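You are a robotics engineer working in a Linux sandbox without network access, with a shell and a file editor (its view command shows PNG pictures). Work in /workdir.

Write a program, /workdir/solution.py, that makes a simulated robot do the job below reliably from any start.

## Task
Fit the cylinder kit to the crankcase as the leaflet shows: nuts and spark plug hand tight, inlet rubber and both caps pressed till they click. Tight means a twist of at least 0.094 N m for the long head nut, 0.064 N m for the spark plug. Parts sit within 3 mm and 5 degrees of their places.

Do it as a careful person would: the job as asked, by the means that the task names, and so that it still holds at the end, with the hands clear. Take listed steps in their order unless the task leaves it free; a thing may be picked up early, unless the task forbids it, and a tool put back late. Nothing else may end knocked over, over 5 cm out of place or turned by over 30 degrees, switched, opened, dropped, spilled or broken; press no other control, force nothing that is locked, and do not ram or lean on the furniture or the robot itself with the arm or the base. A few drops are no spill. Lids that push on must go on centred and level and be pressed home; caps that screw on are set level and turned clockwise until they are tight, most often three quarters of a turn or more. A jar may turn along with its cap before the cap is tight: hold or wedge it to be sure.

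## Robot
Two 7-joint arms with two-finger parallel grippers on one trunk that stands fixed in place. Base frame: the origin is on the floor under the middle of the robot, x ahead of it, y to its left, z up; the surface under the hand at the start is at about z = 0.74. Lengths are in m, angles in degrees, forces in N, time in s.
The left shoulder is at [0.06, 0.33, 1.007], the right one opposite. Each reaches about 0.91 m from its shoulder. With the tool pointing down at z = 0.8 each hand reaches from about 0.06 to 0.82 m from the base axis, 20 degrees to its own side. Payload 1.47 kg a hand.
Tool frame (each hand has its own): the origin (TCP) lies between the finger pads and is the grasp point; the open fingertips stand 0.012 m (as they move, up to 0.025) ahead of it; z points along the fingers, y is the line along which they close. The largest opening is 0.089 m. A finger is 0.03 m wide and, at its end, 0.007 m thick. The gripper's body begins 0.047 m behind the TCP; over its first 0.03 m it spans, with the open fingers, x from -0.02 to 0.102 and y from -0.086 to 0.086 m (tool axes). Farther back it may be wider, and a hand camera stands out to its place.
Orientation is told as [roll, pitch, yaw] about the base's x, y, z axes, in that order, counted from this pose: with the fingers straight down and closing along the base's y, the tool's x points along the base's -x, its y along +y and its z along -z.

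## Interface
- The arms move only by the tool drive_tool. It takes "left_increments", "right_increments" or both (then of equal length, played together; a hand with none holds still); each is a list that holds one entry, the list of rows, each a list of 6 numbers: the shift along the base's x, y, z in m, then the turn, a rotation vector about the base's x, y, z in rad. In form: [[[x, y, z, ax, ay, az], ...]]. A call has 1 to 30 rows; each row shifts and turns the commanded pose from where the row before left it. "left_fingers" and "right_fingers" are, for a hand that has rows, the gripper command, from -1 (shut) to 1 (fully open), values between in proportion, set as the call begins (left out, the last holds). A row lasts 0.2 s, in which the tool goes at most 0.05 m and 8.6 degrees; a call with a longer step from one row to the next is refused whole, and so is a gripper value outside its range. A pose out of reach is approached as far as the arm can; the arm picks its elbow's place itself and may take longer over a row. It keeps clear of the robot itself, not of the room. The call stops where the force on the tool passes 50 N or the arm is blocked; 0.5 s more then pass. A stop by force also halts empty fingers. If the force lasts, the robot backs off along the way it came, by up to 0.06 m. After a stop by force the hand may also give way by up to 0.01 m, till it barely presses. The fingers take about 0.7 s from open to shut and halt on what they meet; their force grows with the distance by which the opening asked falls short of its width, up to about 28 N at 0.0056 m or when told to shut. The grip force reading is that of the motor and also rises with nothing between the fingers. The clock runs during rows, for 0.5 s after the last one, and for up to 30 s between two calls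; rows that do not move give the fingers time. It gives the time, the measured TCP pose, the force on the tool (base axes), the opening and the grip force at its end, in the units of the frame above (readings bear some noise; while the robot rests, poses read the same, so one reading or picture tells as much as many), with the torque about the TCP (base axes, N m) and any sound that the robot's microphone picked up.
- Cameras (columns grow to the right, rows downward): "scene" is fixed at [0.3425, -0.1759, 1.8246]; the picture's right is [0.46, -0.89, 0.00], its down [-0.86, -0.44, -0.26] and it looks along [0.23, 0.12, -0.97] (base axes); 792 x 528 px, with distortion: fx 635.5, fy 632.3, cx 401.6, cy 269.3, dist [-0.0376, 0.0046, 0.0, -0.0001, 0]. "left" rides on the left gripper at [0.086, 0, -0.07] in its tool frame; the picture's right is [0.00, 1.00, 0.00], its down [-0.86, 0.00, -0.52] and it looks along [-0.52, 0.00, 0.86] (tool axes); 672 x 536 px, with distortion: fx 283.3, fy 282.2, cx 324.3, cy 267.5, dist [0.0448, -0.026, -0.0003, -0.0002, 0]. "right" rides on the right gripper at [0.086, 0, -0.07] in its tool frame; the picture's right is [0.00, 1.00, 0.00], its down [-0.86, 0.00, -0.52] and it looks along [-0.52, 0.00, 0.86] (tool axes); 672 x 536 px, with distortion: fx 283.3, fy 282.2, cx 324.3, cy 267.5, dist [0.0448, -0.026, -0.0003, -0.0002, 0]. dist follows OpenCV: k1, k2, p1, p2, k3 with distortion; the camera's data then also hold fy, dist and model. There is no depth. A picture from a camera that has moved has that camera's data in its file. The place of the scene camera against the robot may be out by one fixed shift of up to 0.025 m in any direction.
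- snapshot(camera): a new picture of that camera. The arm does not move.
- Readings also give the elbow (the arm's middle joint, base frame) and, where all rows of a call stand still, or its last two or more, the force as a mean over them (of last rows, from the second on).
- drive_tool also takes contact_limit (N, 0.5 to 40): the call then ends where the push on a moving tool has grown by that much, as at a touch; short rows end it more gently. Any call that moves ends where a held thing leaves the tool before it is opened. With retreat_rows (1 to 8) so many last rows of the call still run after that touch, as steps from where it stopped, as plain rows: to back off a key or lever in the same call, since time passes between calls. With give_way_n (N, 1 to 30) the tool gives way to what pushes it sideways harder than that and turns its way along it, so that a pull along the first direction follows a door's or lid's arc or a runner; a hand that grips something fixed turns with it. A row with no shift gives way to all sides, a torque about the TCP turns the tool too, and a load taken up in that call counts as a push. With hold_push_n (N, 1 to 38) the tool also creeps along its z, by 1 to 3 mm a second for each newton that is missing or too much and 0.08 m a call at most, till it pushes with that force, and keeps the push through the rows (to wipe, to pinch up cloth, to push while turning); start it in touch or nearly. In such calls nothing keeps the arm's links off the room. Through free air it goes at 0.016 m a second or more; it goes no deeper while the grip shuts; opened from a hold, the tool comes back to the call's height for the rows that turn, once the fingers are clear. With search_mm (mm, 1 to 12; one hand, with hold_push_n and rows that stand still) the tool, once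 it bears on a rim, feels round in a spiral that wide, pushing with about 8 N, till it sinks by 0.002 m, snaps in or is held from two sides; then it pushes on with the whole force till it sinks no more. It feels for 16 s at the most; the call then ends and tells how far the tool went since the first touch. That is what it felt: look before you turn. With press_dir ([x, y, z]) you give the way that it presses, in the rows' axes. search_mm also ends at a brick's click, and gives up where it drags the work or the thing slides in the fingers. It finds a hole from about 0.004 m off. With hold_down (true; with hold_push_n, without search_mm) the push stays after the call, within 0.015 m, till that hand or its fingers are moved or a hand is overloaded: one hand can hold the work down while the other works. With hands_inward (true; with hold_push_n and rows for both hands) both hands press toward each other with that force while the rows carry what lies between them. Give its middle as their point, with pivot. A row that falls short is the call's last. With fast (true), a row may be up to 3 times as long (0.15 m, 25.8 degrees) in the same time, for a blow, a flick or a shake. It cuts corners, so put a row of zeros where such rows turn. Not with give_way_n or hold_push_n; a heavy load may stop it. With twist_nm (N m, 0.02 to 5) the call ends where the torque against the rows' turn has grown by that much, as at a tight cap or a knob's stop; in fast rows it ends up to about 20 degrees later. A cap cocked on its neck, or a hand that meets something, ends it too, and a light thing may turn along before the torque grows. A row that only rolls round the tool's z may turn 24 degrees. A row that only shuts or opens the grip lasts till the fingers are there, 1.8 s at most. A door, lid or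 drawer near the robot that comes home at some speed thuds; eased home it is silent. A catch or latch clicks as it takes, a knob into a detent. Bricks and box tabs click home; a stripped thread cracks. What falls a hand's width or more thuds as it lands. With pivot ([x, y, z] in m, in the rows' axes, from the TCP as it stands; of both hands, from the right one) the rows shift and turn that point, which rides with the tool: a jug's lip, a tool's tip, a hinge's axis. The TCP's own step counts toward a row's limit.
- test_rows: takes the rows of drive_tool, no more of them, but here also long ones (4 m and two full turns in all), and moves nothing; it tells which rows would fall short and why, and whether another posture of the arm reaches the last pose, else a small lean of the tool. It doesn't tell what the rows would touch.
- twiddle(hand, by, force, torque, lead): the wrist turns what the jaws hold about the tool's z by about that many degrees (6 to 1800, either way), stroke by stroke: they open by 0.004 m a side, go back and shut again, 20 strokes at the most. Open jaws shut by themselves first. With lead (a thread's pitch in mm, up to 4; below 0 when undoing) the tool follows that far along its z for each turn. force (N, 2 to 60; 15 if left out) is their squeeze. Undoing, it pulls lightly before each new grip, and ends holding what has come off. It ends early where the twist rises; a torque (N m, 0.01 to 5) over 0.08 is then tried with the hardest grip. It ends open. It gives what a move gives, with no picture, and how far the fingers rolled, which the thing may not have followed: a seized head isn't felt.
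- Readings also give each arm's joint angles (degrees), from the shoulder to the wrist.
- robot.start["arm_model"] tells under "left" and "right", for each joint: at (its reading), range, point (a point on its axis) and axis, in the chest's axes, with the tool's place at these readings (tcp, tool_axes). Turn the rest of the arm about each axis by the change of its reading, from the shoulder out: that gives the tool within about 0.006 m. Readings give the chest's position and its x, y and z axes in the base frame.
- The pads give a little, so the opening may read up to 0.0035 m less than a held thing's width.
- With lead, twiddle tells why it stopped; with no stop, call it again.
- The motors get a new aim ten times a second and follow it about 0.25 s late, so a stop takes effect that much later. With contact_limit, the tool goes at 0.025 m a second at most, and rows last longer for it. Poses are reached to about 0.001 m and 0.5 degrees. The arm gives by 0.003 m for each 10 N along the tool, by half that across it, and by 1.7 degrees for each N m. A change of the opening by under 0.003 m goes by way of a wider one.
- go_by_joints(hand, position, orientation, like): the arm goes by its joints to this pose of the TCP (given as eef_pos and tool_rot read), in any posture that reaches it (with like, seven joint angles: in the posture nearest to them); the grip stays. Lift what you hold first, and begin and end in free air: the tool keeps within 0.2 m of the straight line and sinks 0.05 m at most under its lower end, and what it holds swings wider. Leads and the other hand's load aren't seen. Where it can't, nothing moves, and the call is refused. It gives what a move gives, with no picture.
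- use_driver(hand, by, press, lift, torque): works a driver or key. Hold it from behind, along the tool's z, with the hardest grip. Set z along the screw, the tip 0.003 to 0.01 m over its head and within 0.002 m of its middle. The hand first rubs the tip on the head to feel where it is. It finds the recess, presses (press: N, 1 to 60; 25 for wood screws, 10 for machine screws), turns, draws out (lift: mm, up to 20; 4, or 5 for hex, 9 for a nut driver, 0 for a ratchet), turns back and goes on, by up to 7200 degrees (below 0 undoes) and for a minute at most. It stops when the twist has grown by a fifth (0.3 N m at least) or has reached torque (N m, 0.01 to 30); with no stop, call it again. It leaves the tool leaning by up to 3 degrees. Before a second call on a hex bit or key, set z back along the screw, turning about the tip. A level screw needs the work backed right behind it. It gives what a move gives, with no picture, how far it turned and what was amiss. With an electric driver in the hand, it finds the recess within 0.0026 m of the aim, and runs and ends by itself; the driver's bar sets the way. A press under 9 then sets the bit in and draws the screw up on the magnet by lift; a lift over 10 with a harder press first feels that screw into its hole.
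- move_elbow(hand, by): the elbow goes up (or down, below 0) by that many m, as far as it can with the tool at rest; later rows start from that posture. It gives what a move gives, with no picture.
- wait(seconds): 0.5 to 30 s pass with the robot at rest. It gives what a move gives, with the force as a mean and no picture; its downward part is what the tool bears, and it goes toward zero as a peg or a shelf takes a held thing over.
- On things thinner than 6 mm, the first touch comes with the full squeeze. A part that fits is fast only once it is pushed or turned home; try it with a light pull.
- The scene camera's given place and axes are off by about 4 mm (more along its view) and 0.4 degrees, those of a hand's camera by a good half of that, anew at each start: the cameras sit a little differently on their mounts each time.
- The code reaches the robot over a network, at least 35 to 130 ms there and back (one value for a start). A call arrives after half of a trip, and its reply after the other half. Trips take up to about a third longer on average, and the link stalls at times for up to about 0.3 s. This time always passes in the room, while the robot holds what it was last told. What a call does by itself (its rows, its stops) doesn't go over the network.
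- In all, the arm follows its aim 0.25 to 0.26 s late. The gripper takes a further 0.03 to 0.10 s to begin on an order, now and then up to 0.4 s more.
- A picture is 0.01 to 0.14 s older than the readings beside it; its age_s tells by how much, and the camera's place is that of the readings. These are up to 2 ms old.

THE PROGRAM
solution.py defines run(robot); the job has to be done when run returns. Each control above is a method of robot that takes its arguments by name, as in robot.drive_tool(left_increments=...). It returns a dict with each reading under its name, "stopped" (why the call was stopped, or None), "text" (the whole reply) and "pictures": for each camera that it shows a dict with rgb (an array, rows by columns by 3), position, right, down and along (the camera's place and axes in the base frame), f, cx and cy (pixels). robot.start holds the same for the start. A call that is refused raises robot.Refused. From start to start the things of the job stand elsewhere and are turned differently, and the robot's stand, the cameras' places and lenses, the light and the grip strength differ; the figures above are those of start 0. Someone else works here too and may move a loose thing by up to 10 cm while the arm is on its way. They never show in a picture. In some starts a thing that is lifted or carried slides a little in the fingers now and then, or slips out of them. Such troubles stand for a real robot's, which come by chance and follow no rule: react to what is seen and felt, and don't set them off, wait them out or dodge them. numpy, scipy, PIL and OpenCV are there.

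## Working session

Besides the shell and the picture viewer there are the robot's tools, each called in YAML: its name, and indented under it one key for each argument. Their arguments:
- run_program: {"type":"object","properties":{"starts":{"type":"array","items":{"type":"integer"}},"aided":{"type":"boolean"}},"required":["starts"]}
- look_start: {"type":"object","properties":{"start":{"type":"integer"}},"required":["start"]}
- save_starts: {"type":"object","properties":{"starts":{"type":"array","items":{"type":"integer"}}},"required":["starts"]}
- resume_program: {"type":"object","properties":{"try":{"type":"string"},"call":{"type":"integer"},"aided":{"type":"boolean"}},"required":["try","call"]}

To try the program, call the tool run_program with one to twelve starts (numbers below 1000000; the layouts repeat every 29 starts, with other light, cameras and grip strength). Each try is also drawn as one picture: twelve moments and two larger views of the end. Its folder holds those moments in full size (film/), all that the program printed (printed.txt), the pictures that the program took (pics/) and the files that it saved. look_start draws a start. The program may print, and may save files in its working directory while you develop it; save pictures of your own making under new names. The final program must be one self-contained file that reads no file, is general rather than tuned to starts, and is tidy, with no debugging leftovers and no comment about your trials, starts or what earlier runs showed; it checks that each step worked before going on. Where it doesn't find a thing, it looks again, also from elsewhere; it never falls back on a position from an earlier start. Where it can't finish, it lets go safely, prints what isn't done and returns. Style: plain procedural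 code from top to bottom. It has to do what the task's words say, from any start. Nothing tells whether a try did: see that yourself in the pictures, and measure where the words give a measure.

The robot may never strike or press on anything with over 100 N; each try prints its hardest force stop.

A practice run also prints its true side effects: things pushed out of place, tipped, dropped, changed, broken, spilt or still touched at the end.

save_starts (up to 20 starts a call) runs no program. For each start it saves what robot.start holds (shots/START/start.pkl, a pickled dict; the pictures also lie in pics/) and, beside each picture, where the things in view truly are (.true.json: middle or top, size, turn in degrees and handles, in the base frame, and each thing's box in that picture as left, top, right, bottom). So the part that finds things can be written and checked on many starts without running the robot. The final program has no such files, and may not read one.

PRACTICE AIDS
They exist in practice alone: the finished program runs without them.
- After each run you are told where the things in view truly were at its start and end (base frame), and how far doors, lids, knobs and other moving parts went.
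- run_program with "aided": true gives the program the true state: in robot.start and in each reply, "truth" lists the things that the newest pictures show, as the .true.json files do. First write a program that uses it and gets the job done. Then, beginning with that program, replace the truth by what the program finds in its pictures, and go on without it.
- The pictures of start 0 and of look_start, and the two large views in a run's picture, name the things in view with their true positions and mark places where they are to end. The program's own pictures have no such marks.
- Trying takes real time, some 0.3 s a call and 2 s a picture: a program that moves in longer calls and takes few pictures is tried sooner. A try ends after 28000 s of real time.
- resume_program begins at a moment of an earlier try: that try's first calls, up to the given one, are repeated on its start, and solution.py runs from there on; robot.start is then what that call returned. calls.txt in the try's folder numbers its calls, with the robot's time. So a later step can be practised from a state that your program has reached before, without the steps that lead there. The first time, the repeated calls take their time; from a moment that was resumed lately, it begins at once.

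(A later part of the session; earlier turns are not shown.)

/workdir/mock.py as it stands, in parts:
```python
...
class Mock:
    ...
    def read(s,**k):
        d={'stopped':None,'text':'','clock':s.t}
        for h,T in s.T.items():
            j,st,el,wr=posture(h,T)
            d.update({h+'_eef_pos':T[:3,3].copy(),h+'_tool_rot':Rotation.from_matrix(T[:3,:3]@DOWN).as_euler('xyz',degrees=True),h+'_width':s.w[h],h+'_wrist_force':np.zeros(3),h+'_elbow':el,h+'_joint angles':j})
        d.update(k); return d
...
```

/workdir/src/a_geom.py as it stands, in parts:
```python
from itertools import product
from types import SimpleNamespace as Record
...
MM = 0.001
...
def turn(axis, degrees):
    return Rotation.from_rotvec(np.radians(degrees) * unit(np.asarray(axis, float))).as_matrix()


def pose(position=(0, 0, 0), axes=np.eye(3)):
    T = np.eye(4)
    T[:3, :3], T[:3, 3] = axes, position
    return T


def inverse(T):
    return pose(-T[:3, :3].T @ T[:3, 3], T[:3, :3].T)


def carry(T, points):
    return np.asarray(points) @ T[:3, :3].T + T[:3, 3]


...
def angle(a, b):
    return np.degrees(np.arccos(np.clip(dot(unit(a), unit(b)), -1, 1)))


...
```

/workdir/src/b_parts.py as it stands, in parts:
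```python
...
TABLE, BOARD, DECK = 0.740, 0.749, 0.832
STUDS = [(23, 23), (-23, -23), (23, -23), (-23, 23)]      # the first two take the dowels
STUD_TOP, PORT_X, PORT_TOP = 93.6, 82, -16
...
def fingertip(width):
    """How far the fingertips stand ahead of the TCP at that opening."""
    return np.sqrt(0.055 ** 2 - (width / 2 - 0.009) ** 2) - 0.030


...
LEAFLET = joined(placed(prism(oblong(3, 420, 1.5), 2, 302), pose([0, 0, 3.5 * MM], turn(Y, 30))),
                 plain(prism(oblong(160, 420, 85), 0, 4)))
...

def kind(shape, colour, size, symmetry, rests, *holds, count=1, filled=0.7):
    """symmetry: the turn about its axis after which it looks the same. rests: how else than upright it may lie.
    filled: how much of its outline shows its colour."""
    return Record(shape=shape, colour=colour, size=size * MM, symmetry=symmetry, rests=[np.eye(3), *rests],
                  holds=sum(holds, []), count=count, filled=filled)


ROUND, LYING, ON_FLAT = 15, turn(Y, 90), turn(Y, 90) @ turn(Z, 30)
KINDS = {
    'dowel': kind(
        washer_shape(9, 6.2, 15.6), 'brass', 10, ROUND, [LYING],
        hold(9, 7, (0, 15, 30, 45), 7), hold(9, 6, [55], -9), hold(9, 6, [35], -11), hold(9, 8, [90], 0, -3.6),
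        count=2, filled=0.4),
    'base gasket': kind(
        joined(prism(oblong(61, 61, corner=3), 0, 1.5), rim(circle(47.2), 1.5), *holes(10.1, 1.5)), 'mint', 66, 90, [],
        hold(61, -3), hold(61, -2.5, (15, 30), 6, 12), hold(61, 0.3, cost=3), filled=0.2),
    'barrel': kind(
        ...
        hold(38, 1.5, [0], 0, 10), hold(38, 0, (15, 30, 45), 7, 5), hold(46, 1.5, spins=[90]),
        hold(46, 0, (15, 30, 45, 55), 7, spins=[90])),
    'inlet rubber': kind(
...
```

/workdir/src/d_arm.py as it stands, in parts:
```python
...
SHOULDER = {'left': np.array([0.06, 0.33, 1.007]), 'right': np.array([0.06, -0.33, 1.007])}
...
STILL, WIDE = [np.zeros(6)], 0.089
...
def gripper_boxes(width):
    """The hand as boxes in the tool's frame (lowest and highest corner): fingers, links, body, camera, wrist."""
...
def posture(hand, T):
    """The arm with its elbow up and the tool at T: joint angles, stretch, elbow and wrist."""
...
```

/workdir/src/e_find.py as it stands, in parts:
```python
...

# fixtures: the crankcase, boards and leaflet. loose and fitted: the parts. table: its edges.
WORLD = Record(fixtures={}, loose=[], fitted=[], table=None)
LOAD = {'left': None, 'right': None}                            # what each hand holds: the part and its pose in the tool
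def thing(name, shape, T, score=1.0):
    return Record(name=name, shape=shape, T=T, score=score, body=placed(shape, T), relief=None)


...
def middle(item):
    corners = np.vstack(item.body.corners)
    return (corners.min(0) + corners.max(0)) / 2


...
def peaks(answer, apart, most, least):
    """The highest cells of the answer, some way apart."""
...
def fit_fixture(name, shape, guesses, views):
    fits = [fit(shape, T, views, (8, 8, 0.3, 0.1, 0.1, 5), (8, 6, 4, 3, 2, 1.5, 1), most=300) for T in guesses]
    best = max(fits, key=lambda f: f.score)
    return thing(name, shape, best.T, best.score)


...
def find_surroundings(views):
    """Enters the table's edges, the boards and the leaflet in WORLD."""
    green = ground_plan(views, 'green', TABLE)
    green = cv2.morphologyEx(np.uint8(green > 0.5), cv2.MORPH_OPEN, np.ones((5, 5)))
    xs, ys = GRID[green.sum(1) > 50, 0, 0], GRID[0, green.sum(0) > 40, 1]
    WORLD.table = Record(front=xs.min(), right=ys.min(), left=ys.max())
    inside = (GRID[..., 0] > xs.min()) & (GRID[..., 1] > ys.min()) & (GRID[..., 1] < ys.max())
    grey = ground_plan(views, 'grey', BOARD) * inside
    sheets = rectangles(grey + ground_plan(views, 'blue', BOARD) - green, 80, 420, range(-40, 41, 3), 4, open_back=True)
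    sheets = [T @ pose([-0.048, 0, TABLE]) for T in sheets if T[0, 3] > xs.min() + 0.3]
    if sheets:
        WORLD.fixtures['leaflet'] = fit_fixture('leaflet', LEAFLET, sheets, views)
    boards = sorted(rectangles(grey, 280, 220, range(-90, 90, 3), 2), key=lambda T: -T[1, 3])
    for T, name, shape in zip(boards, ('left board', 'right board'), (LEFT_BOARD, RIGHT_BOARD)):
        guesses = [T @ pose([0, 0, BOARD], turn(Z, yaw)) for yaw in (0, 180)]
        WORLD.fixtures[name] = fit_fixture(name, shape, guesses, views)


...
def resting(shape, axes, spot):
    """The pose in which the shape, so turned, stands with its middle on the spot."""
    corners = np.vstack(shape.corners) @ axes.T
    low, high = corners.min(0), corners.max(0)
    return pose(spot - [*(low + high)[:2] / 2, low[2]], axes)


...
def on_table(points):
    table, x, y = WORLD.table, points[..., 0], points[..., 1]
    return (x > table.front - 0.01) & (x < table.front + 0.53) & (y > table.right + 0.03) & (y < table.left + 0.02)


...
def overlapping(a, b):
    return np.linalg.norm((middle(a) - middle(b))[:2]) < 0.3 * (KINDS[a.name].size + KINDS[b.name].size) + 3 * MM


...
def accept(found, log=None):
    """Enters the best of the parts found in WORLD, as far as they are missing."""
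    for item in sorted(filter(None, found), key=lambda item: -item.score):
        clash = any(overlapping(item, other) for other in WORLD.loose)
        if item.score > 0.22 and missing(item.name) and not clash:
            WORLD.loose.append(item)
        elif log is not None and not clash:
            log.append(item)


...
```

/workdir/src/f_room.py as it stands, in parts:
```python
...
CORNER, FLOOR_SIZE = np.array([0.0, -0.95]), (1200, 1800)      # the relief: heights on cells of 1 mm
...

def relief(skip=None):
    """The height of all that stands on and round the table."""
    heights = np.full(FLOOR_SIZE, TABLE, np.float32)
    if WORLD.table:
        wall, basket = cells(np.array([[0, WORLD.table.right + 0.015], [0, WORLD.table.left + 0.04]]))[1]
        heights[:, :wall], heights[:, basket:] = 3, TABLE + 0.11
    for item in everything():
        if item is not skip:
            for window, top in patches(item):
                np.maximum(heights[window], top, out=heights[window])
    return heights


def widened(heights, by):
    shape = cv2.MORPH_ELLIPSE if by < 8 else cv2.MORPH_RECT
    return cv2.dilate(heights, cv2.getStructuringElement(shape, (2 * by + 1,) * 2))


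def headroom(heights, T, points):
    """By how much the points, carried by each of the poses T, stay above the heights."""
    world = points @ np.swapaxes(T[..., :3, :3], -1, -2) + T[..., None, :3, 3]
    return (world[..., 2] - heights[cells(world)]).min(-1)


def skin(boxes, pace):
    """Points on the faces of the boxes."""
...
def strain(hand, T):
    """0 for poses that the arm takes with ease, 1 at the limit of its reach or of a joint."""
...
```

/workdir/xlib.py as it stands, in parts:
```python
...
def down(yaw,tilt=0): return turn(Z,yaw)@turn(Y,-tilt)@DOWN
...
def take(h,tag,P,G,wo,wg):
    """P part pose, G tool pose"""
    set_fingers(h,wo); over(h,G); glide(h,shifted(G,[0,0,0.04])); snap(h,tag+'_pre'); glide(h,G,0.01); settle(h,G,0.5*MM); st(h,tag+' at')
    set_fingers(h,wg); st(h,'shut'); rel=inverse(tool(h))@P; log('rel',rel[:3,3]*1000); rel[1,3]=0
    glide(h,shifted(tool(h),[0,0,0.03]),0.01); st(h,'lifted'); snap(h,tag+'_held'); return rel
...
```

View /workdir/v/a.png

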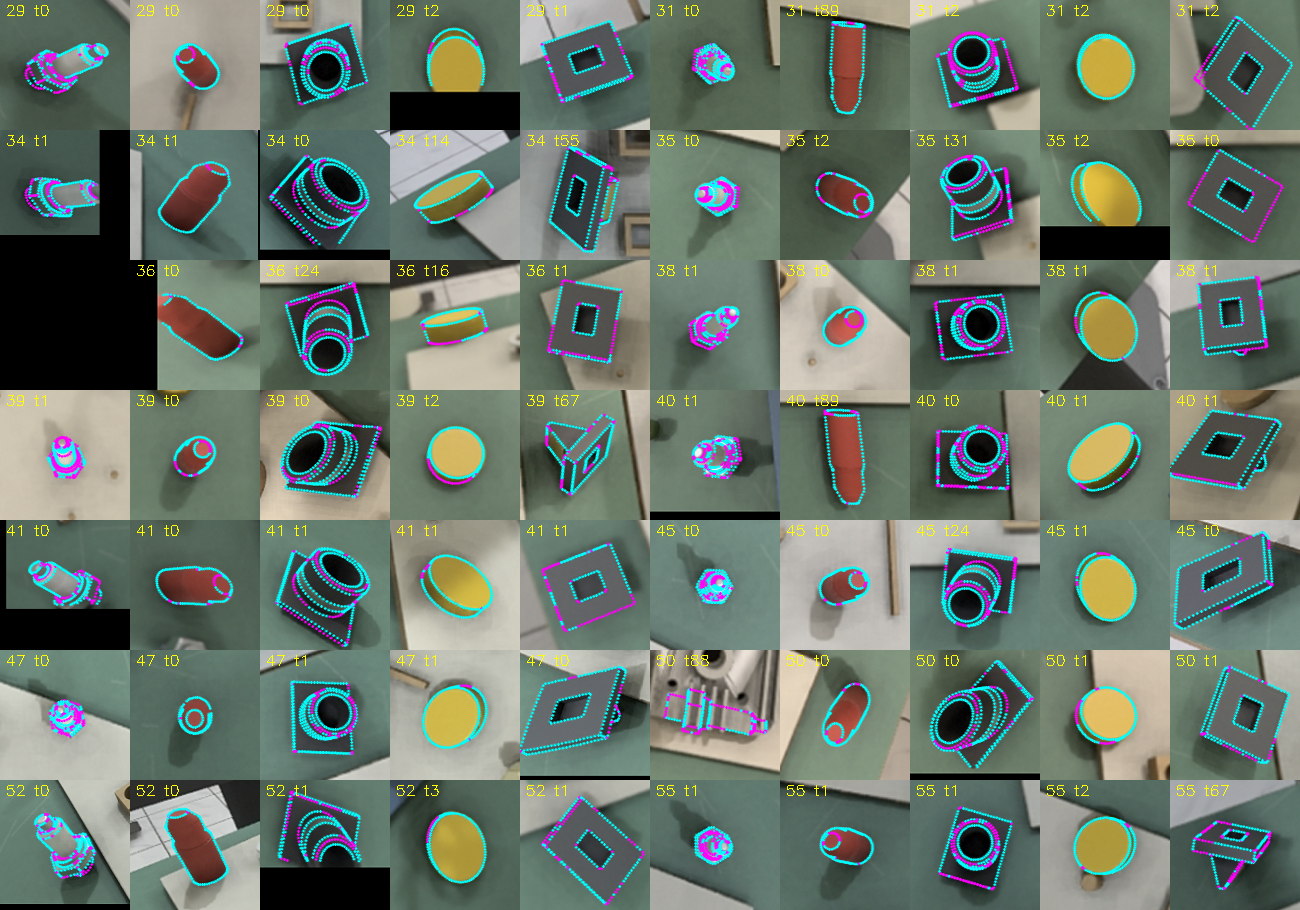

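```bash
cd /workdir; grep -h "take(" x1.py x2.py x4.py x5.py | cut -c1-170; grep -h "set_fingers\|lower(" x1.py | cut -c1-200; python3 - <<'E'
s=open('src/e_find.py').read()
s=s.replace('''    return np.linalg.norm((middle(a) - middle(b))[:2]) < 0.3 * (KINDS[a.name].size + KINDS[b.name].size) + 3 * MM
''','''    apart = np.linalg.norm((middle(a) - middle(b))[:2])
    return (apart < 0.3 * (KINDS[a.name].size + KINDS[b.name].size) + 3 * MM
            or any((hull[:, :3] @ middle(a) - hull[:, 3]).max() < 2 * MM for hull in b.body.hulls))
''')
s=s.replace("""        clash = any(overlapping(item, other) for other in WORLD.loose)
        if item.score > 0.22""","""        clash = any(overlapping(item, other) for other in WORLD.loose + [o for o in WORLD.mistaken if o.name == item.name])
        if item.score > 0.16""")
s=s.replace("# fixtures: the crankcase, boards and leaflet. loose and fitted: the parts. table: its edges.\nWORLD = Record(fixtures={}, loose=[], fitted=[], table=None)","# fixtures: the crankcase, boards and leaflet. loose and fitted: the parts. mistaken: what a closer look did not\n# bear out. table: its edges.\nWORLD = Record(fixtures={}, loose=[], fitted=[], mistaken=[], table=None)")
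s=s.replace("""        WORLD.fixtures['leaflet'] = fit_fixture('leaflet', LEAFLET, sheets, views)
""","""        T = fit_fixture('leaflet', LEAFLET, sheets, views).T
        slid = [T @ pose([0, aside * MM, 0]) for aside in range(-120, 121, 30)]
        WORLD.fixtures['leaflet'] = fit_fixture('leaflet', LEAFLET, slid, views)
""")
open('src/e_find.py','w').write(s)
s=open('src/b_parts.py').read()
s+='''

def step(name, x, y, seat, entry, drop=0, guide=None, thread=None, clicks=False, push=5):
    """Where a part goes on the crankcase. entry: the height of the part at which it may first touch.
    drop: how far it may be left to slide home. guide: the part that it must be in line with, if not the crankcase.
    thread: pitch, twist and the height at which it takes. push: the force with which it is put in."""
    return Record(name=name, seat=pose(np.array([x, y, seat]) * MM), entry=(entry - seat) * MM, drop=drop * MM,
                  guide=guide, thread=thread, clicks=clicks, push=push)


STEPS = [*[step('dowel', x, y, -6, STUD_TOP, 70, push=3) for x, y in STUDS[:2]],
         step('base gasket', 0, 0, 0, STUD_TOP, 45, push=3),
         step('barrel', 0, 0, 1.8, STUD_TOP, push=6),
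         step('head gasket', 0, 0, 68, STUD_TOP, 8, 'barrel', push=3),
         step('head', 0, 0, 70, STUD_TOP, push=6),
         *[step('washer', x, y, 84, STUD_TOP, 16, push=2) for x, y in STUDS],
         *[step('nut', x, y, 85.4, STUD_TOP, thread=Record(pitch=1, twist=0.15, start=5.9 * MM), push=3) for x, y in STUDS],
         step('spark plug', 0, 0, 84.6, 95.6, 0, 'head', Record(pitch=1.25, twist=0.12, start=9.1 * MM), push=3),
         step('plug cap', 0, 0, 119.5, 148.4, 0, 'head', clicks=True, push=8),
         step('reed block', PORT_X, 0, PORT_TOP, PORT_TOP + 24.5, 6, push=4),
         step('inlet rubber', PORT_X, 0, -7.4, -1.5, clicks=True, push=8),
         step('inlet cap', PORT_X, 0, 16.4, 26, clicks=True, push=8)]
'''
s=s.replace("def kind(shape, colour, size, symmetry, rests, *holds, count=1, filled=0.7):","def kind(shape, colour, size, symmetry, rests, *holds, count=1, filled=0.7, stands=True):")
s=s.replace("    filled: how much of its outline shows its colour.\"\"\"","    filled: how much of its outline shows its colour. stands: whether it can safely be set down upright.\"\"\"")
s=s.replace("count=count, filled=filled)","count=count, filled=filled, stands=stands)")
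s=s.replace("hold(46, 0, (15, 30, 45, 55), 7, spins=[90])),","hold(46, 0, (15, 30, 45, 55), 7, spins=[90]), stands=False),")
s=s.replace("hold(61, -2.5, (15, 30), 6, 12)","hold(61, -2.5, (15, 30, 45), 6, 12)")
open('src/b_parts.py','w').write(s)
E
cat > src/h_plan.py <<'E'
# ---------------------------------------------------------------- choosing hand and hold

SPARE = 8 * MM                                                 # how much wider than a part the fingers are opened


def reliefs(*skip):
    heights = relief(*skip)
    return [widened(heights, by) for by in (1, 5, 12)]


@lru_cache(None)
def hand_skin(width):
    """Fine points on the fingers, both open and holding, and coarser ones on the rest of the hand."""
    shut, wide = gripper_boxes(width + 2 * MM), gripper_boxes(min(width + SPARE, WIDE))
    return skin([*shut[:2], *wide[:4]], 3 * MM), skin(wide[4:], 9 * MM)


def room(maps, tools, width):
    """For poses of the tool: by how much the hand clears everything, and a cost for passing close by."""
    fingers, rest = hand_skin(width)
    clear = np.minimum(headroom(maps[0], tools, fingers), headroom(maps[1], tools, rest) - 2 * MM)
    raised = tools + pose(Z) * [0, 0, 0, 1] * [[0], [0], [1], [0]] * np.maximum(-clear, 0)[:, None, None]
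    return clear, 0.6 * (headroom(maps[1], raised, fingers) < -MM) + 0.6 * (headroom(maps[2], raised, rest) < 5 * MM)


def moved(tools, by):
    """The poses, each shifted by its own vector or all by the same."""
    tools = tools.copy()
    tools[:, :3, 3] += by
    return tools


def arm_cost(hand, *tools):
    """What the poses ask of the arm; infinite where it cannot take them all."""
    worst = np.max([strain(hand, T) for T in tools], 0)
    return np.where(worst < 1, worst ** 2 + angle(tools[0][:, :3, 2], -Z) / 100, np.inf)


def spun(T, period):
    return np.array([T @ pose(axes=turn(Z, a)) for a in range(0, 360, period)])


def approach(kind, hold):
    """From how far back the fingers come to the part."""
    nearest = carry(inverse(hold.tool), np.vstack(kind.shape.corners))[:, 2].min()
    return min(fingertip(hold.width) - nearest + 12 * MM, 0.06)


def cheapest(costs, poses):
    return Record(cost=costs.min(), T=poses[costs.argmin()])


def ways_at(kind, poses, maps, wanted=None):
    """For each hand and hold, the best of those poses of the part for taking it up or setting it down."""
    ways = {}
    for hand, (i, hold) in product(SHOULDER, enumerate(kind.holds)):
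        if wanted is None or (hand, i) in wanted:
            tools = poses @ hold.tool
            before = [moved(tools, -share * approach(kind, hold) * tools[:, :3, 2]) for share in (0.5, 1)]
            costs = arm_cost(hand, tools, before[1], moved(tools, 0.025 * Z)) + hold.cost
            fair = np.flatnonzero(np.isfinite(costs) & (np.abs(tools[:, 2, 1]) < 0.45))
            if len(fair):
                (clear, close), *others = (room(maps, T[fair], hold.width) for T in (tools, *before))
                clear = np.min([clear] + [c for c, _ in others], 0)
                costs = np.where(clear > 0.1 * MM, costs[fair] + close + np.maximum(2 - clear / MM, 0), np.inf)
                if np.isfinite(costs.min()):
                    ways[hand, i] = cheapest(costs, poses[fair])
    return ways


def ways_in(step):
    """For each hand and hold, the best way to put the part in, and how far above its seat it has to be let go."""
    kind, maps, ways = KINDS[step.name], reliefs(), {}
    spins = spun(step.seat, ROUND if step.thread else kind.symmetry)
    for hand, (i, hold) in product(SHOULDER, enumerate(kind.holds)):
        tools = WORLD.fixtures['crankcase'].T @ spins @ hold.tool
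        costs = arm_cost(hand, tools, moved(tools, (step.entry + 3 * MM) * Z))
        if step.thread:
            costs += np.abs(posture(hand, tools)[0][:, 6]) / 150 if hold.straight else np.inf
        fair = np.flatnonzero(np.isfinite(costs))
        if len(fair):
            clear, close = room(maps, tools[fair], hold.width)
            rise = np.maximum(MM - clear, 0)
            costs = np.where(rise <= step.drop, costs[fair] + close + rise / 0.05 + (rise > step.entry - MM), np.inf)
            if np.isfinite(costs.min()):
                ways[hand, i] = cheapest(costs, spins[fair])
                ways[hand, i].rise = rise[costs.argmin()]
    return ways


def best_pair(first, second):
    """The hand and hold with which a part is best taken in the first way and left in the second."""
    plans = [Record(hand=key[0], hold=key[1], take=first[key], leave=second[key],
                    cost=first[key].cost + second[key].cost) for key in first if key in second]
    return min(plans, key=lambda plan: plan.cost, default=None)


def free_spots(kind, heights, most=7):
    """Places on the table or a board with room all round, the nearest to the crankcase first."""
    heights, table = heights[::4, ::4], WORLD.table
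    spots = np.dstack([*(CORNER[:, None, None] + np.indices(heights.shape) * 4 * MM), heights])
    inside = on_table(spots) & (spots[..., 0] > table.front + 0.02) & (spots[..., 1] < table.left - 0.02)
    space = 4 * MM * np.max([cv2.distanceTransform(np.uint8(inside & (np.abs(heights - level) < 1.5 * MM)), cv2.DIST_L2, 5)
                             for level in (TABLE, BOARD)], 0) - 0.7 * kind.size
    reach = np.max([np.linalg.norm(spots[..., :2] - SHOULDER[hand][:2], axis=-1) for hand in SHOULDER], 0)
    far = np.linalg.norm(spots[..., :2] - WORLD.fixtures['crankcase'].T[:2, 3], axis=-1)
    answer = (1 + 12 * np.minimum(space, 0.05) - 3 * np.maximum(reach - 0.66, 0) - far / 2) * (space > 8 * MM)
    return [spots[cell] for cell in peaks(answer, 0.06, most, 0)]


def ways_down(item, spot, maps, wanted):
    """The ways to set the part down on the spot, upright if it stands safely."""
    kind = KINDS[item.name]
    rests = kind.rests[:1] if kind.stands else kind.rests[1:]
    poses = [resting(kind.shape, turn(Z, yaw) @ rest @ turn(Z, flip), spot) for rest in rests
             for flip in ((0,) if kind.stands else (0, 180)) for yaw in range(0, 360, 15)]
    return ways_at(kind, np.array(poses), maps, wanted)


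def plan_for(item, ways, barred=()):
    """How to take the part next: straight to its place if that can be done well, else by way of a free spot."""
    kind, maps = KINDS[item.name], reliefs(item)
    takes = {key: way for key, way in ways_at(kind, spun(item.T, kind.symmetry), maps).items()}
    for key in barred:
        if key in takes:
            takes[key].cost += 1
    plans = [best_pair(takes, ways)]
    if plans[0]:
        plans[0].direct = True
    if takes and (not plans[0] or plans[0].cost > 4):
        for spot in free_spots(kind, relief(item)):
            plan = best_pair(takes, ways_down(item, spot, maps, takes))
            if plan:
                onward = best_pair(ways_at(kind, spun(plan.leave.T, kind.symmetry), maps, ways), ways)
                plan.direct, plan.cost = False, plan.cost + 2 + (onward.cost if onward else 20)
                plans.append(plan)
    return min(filter(None, plans), key=lambda plan: plan.cost, default=None)
E
python3 - <<'E'
s=open('/workdir/src/h_plan.py').read()
s=s.replace("    raised = tools + pose(Z) * [0, 0, 0, 1] * [[0], [0], [1], [0]] * np.maximum(-clear, 0)[:, None, None]\n","    raised = moved(tools, np.maximum(-clear, 0)[:, None] * Z)\n")
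open('/workdir/src/h_plan.py','w').write(s)
s=open('/workdir/src/f_room.py').read()
s=s.replace("def relief(skip=None):","def relief(*skip):").replace("        if item is not skip:\n            for window","        if not any(item is other for other in skip):\n            for window")
open('/workdir/src/f_room.py','w').write(s)
s=open('/workdir/src/a_geom.py').read()
s=s.replace("from itertools import product","from functools import lru_cache\nfrom itertools import product")
open('/workdir/src/a_geom.py','w').write(s)
E
cat > p1.py <<'E'
from dev import *
def load(s):
    Wd,M=pickle.load(open(f'w/{s}.pkl','rb')); WORLD.fixtures,WORLD.loose,WORLD.table,WORLD.fitted=Wd.fixtures,Wd.loose,Wd.table,[]
def tilt(T,h): return angle((T@h.tool)[:3,2],-Z)
if __name__=='__main__':
  for s in map(int,sys.argv[1:]):
    load(s); t=time.time(); out=[]
    for st in STEPS:
        ways=ways_in(st); k=KINDS[st.name]; o=st.name.split()[-1][:3]+':'
        for hop in range(3):
            ps=[(plan_for(i,ways),i) for i in WORLD.loose if i.name==st.name]; ps=[x for x in ps if x[0]]
            if not ps: o+='FAIL' if any(i.name==st.name for i in WORLD.loose) else '-'; WORLD.loose=[i for i in WORLD.loose if i is not next((j for j in WORLD.loose if j.name==st.name),None)]; break
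            p,item=min(ps,key=lambda x:x[0].cost); WORLD.loose=[i for i in WORLD.loose if i is not item]; h=k.holds[p.hold]
            o+='%s%.1f'%(p.hand[0].upper(),p.cost)+('/%.0f,%.0f'%(tilt(p.take.T,h),tilt(p.leave.T,h)) if max(tilt(p.take.T,h),tilt(p.leave.T,h))>9 else '')
            if p.direct: o+='^%.0f'%(p.leave.rise*1e3) if p.leave.rise>0 else ''; break
            WORLD.loose.append(thing(item.name,item.shape,p.leave.T)); o+='>'
        WORLD.fitted.append(thing(st.name,k.shape,WORLD.fixtures['crankcase'].T@st.seat)); out.append(o)
    print(s,'%.0fs'%(time.time()-t),' '.join(out),flush=True)
E
export OMP_NUM_THREADS=1 OPENBLAS_NUM_THREADS=1; (python3 f2.py 36 50 > o1.txt; python3 p1.py 29 31 34 35 36 38 39 >> o1.txt) & python3 p1.py 40 41 45 47 52 55 > o2.txt; wait; cat o1.txt o2.txt
```

```text
    rel=take(h,'green',P,tipat(P[:3,3]-[0,0,0.003],90.9,0.061),0.075,0.055)
    rel=take(h,'barrel',P,tipat(P[:3,3]+[0,0,0.045],-32.3+180,0.084),0.089,0.0)
    rel=take(h,'copper',P,tipat(P[:3,3]-[0,0,0.002],90.9,0.055),0.07,0.05)
        rel=take(h,f'n{k}',P,tipat(P[:3,3]+[0,0,0.0145],yaw,0.013),0.026,0.008)
    rel=take(h,'plug',P,tipat(P[:3,3]+[0,0,0.035],-85,0.012),0.026,0.007)
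    rel=take(h,'red',P,tipat(P[:3,3]+[0,0,0.012],-85,0.0207),0.034,0.0)
    rel=take(h,'reed',P,P@tipat([0.010,0,0.0015],180,0.038),0.052,0.0)
        set_fingers(h,0.025); over(h,G); glide(h,shifted(G,[0,0,0.03])); snap(h,f'pre{k}'); glide(h,G,0.01); st(h,'at')
        set_fingers(h,0); st(h,'shut'); rel=inverse(tool(h))@pose(p); snap(h,f'shut{k}'); rel[1,3]=0; log('rel',rel[:3,3]*1000)
        set_fingers(h,0.016); st(h,'open'); snap(h,f'rel{k}')
    set_fingers(h,0.089); L=look_pose(at(0,0,10),0.2,50,40); over(h,L); glide(h,L); snap(h,'end')
36 21s leaf 0.82 dowe:56 T5,52 gask:65 barr:65 gask:65 head:44 wash:51,48,47,42 nut:49,46,42,38 plug:22 cap:73 bloc:64 rubb:58 cap:41
50 24s leaf 0.39 dowe:58,56/26 gask:69 barr:73 gask:70 head:49 wash:63,59,57,54 nut:47,47,45,42 plug:43/34 cap:72 bloc:65 rubb:62 cap:67
29 13s dow:L1.7^24 dow:L1.7^24 gas:L1.2^32 bar:L0.6 gas:L0.1^2 hea:R0.5/23,30 was:L1.4/30,30^8 was:R1.4/30,30^8 was:L1.4/30,30^8 was:R1.4/30,30^8 nut:R0.0 nut:L0.0 nut:R0.1 nut:R0.6 plu:R0.5 cap:R0.0 blo:L22.5/45,10>L22.1>L22.0> rub:L0.3/15,15 cap:R0.9/16,15
31 8s dow:L1.7^24 dow:L3.3/30,30^37 gas:L1.2^32 bar:L0.6 gas:L0.0^2 hea:R0.5/21,30 was:L1.4/30,30^8 was:L1.4/30,30^8 was:L1.4/30,30^8 was:L1.6/40,40^8 nut:L0.0 nut:R0.0 nut:L0.0 nut:L0.1 plu:R0.0 cap:R2.2/2,90 blo:L1.0/16,15^3 rub:L0.3/14,15 cap:L0.6
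34 20s dow:L1.7^24 dow:L1.7^24 gas:L2.4^32 bar:L0.6 gas:L0.0^2 hea:R0.6/27,30 was:L1.4/30,30^8 was:R1.4/30,30^8 was:L1.4/30,30^8 was:L1.4/30,30^8 nut:L0.0 nut:L0.1 nut:R2.0>L0.0 nut:L4.8/34,35>L0.0 plu:R2.0>L0.0 cap:R0.7/35,35 blo:L22.0>L22.0>L22.0> rub:R0.4/15,15 cap:L0.7/14,0
35 9s dow:L1.7^24 dow:L1.7^24 gas:R1.2^32 bar:FAIL gas:L0.1^2 hea:R0.6/33,30 was:L1.4/30,30^8 was:R1.4/30,30^8 was:R1.4/30,30^8 was:R1.4/30,30^8 nut:R0.0 nut:R0.0 nut:L0.0 nut:R0.6 plu:R0.0 cap:L0.0 blo:L0.4/15,15^3 rub:L0.4/4,35 cap:L0.6
36 22s dow:L1.8^24 dow:L2.3/19,15^40 gas:L1.8^32 bar:L0.6 gas:L0.1^2 hea:L0.6/30,30 was:L1.4/30,30^8 was:L1.4/30,30^8 was:L1.4/30,30^8 was:L1.4/30,30^8 nut:L0.0 nut:L0.0 nut:L0.0 nut:R2.0>L0.0 plu:FAIL cap:L0.0 blo:L22.5/45,10>L22.0>L22.0> rub:L3.0/12,35>R0.5/15,15 cap:L0.8/16,0
38 9s dow:L1.7^24 dow:L1.7^24 gas:L1.2^32 bar:L0.6 gas:L0.1^2 hea:R0.5/25,30 was:L1.4/30,30^8 was:L1.4/30,30^8 was:L1.4/30,30^8 was:L1.4/30,30^8 nut:L0.0 nut:L0.1 nut:L0.0 nut:R0.0 plu:R0.0 cap:L0.0 blo:L0.5/15,15^3 rub:L0.3/14,15 cap:L0.9/14,15
39 9s dow:L1.7^24 dow:R2.3^24 gas:L1.2^32 bar:L1.1 gas:L0.0^2 hea:R0.6 was:R1.4/30,30^8 was:L1.4/30,30^8 was:L1.4/30,30^8 was:L1.4/30,30^8 nut:L0.0 nut:R0.1 nut:R0.0 nut:L0.0 plu:L0.0 cap:R0.0 blo:FAIL rub:L0.3/15,15 cap:R0.6
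40 8s dow:L1.7^24 dow:L2.1/19,15^30 gas:L1.2^32 bar:L0.6 gas:L0.0^2 hea:R0.5/25,30 was:L1.4/30,30^8 was:R1.4/30,30^8 was:L1.4/30,30^8 was:R1.4/30,30^8 nut:L0.0 nut:L0.0 nut:R0.0 nut:R0.2 plu:L0.6 cap:R1.0/2,90 blo:L0.4/16,15^3 rub:L0.3/15,15 cap:L0.6
41 13s dow:L1.7^24 dow:L1.7^24 gas:L1.8^32 bar:L0.6 gas:L0.0^2 hea:R0.6/26,30 was:L1.4/30,30^8 was:R1.4/30,30^8 was:R1.4/30,30^8 was:R1.4/30,30^8 nut:R0.0 nut:R0.1 nut:L4.0/45,35>L0.0 nut:R6.1/56,35>L0.0 plu:R2.3/15,15>L0.0 cap:R0.3/15,15 blo:L0.4/14,15^3 rub:L0.7/35,35 cap:R0.9/14,15
45 10s dow:L1.7^24 dow:FAIL gas:L1.2^32 bar:L0.6 gas:L0.0^2 hea:L0.6/24,30 was:R1.4/30,30^8 was:R1.4/30,30^8 was:L1.4/30,30^8 was:L1.4/30,30^8 nut:L0.0 nut:R0.0 nut:R0.6 nut:L4.3/52,35>R0.0 plu:R0.0 cap:R0.0 blo:L0.4/15,15^3 rub:L0.7/30,35 cap:R0.6
47 8s dow:R1.7^24 dow:R1.7^24 gas:L1.2^32 bar:L0.6 gas:L0.1^2 hea:R0.5/24,30 was:R1.4/30,30^8 was:R1.4/30,30^8 was:R1.4/30,30^8 was:R1.4/30,30^8 nut:R0.0 nut:R0.1 nut:R0.0 nut:FAIL plu:R0.0 cap:R0.0 blo:R0.4/15,15^3 rub:L0.3/14,15 cap:R0.6
52 18s dow:L1.7^24 dow:L1.7^24 gas:FAIL bar:L0.6 gas:L0.1^2 hea:L0.6/28,30 was:L1.4/30,30^8 was:L1.4/30,30^8 was:R1.6/40,40^8 was:L1.6/40,40^8 nut:L0.0 nut:L0.7 nut:R2.3/15,15>L0.0 nut:L2.9/15,15>L0.0 plu:R2.0>L0.0 cap:L0.0 blo:L0.4/14,15^3 rub:L0.7/34,35 cap:FAIL
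55 9s dow:R1.7^24 dow:L3.0/30,30^36 gas:R1.2^32 bar:L0.7/13,0 gas:L0.1^2 hea:R0.6/32,30 was:L1.4/30,30^8 was:R1.4/30,30^8 was:R1.4/30,30^8 was:L1.4/30,30^8 nut:L0.0 nut:R0.0 nut:L0.0 nut:R0.1 plu:R0.0 cap:R0.0 blo:FAIL rub:R0.3/15,15 cap:R0.6
```

```bash
cd /workdir && ls && wc -l src/* && cat mk.sh
```

```text
c1.py
c2.py
cam.py
cat.py
dev.py
f1.py
f2.py
f3.py
f4.py
f5.py
f6.py
g1.py
hook.py
lib0.py
lib1.py
m1.py
m10.py
m11.py
m12.py
m13.py
m2.pkl
m2.py
m3.pkl
m3.py
m4.py
m5.py
m6.py
m7.py
m8.py
m9.py
mk.sh
mock.py
o1.txt
o2.txt
p1.py
pics
runs
sh.py
sheet.py
shots
solution.py
src
start0
t1.py
t2.py
t3.py
tab.py
truthlib.py
v
w
x1.py
x2.py
x3.py
x4.py
x5.py
x6.py
x7.py
xlib.py
  156 src/a_geom.py
  157 src/b_parts.py
  119 src/c_fit.py
  118 src/d_arm.py
  304 src/e_find.py
  170 src/f_room.py
   48 src/g_survey.py
  137 src/h_plan.py
 1209 total
#!/bin/bash
# experiment build: src pieces + hooks + given file
cd /workdir; cat src/[a-y]_*.py hook.py "$@" > solution.py
```

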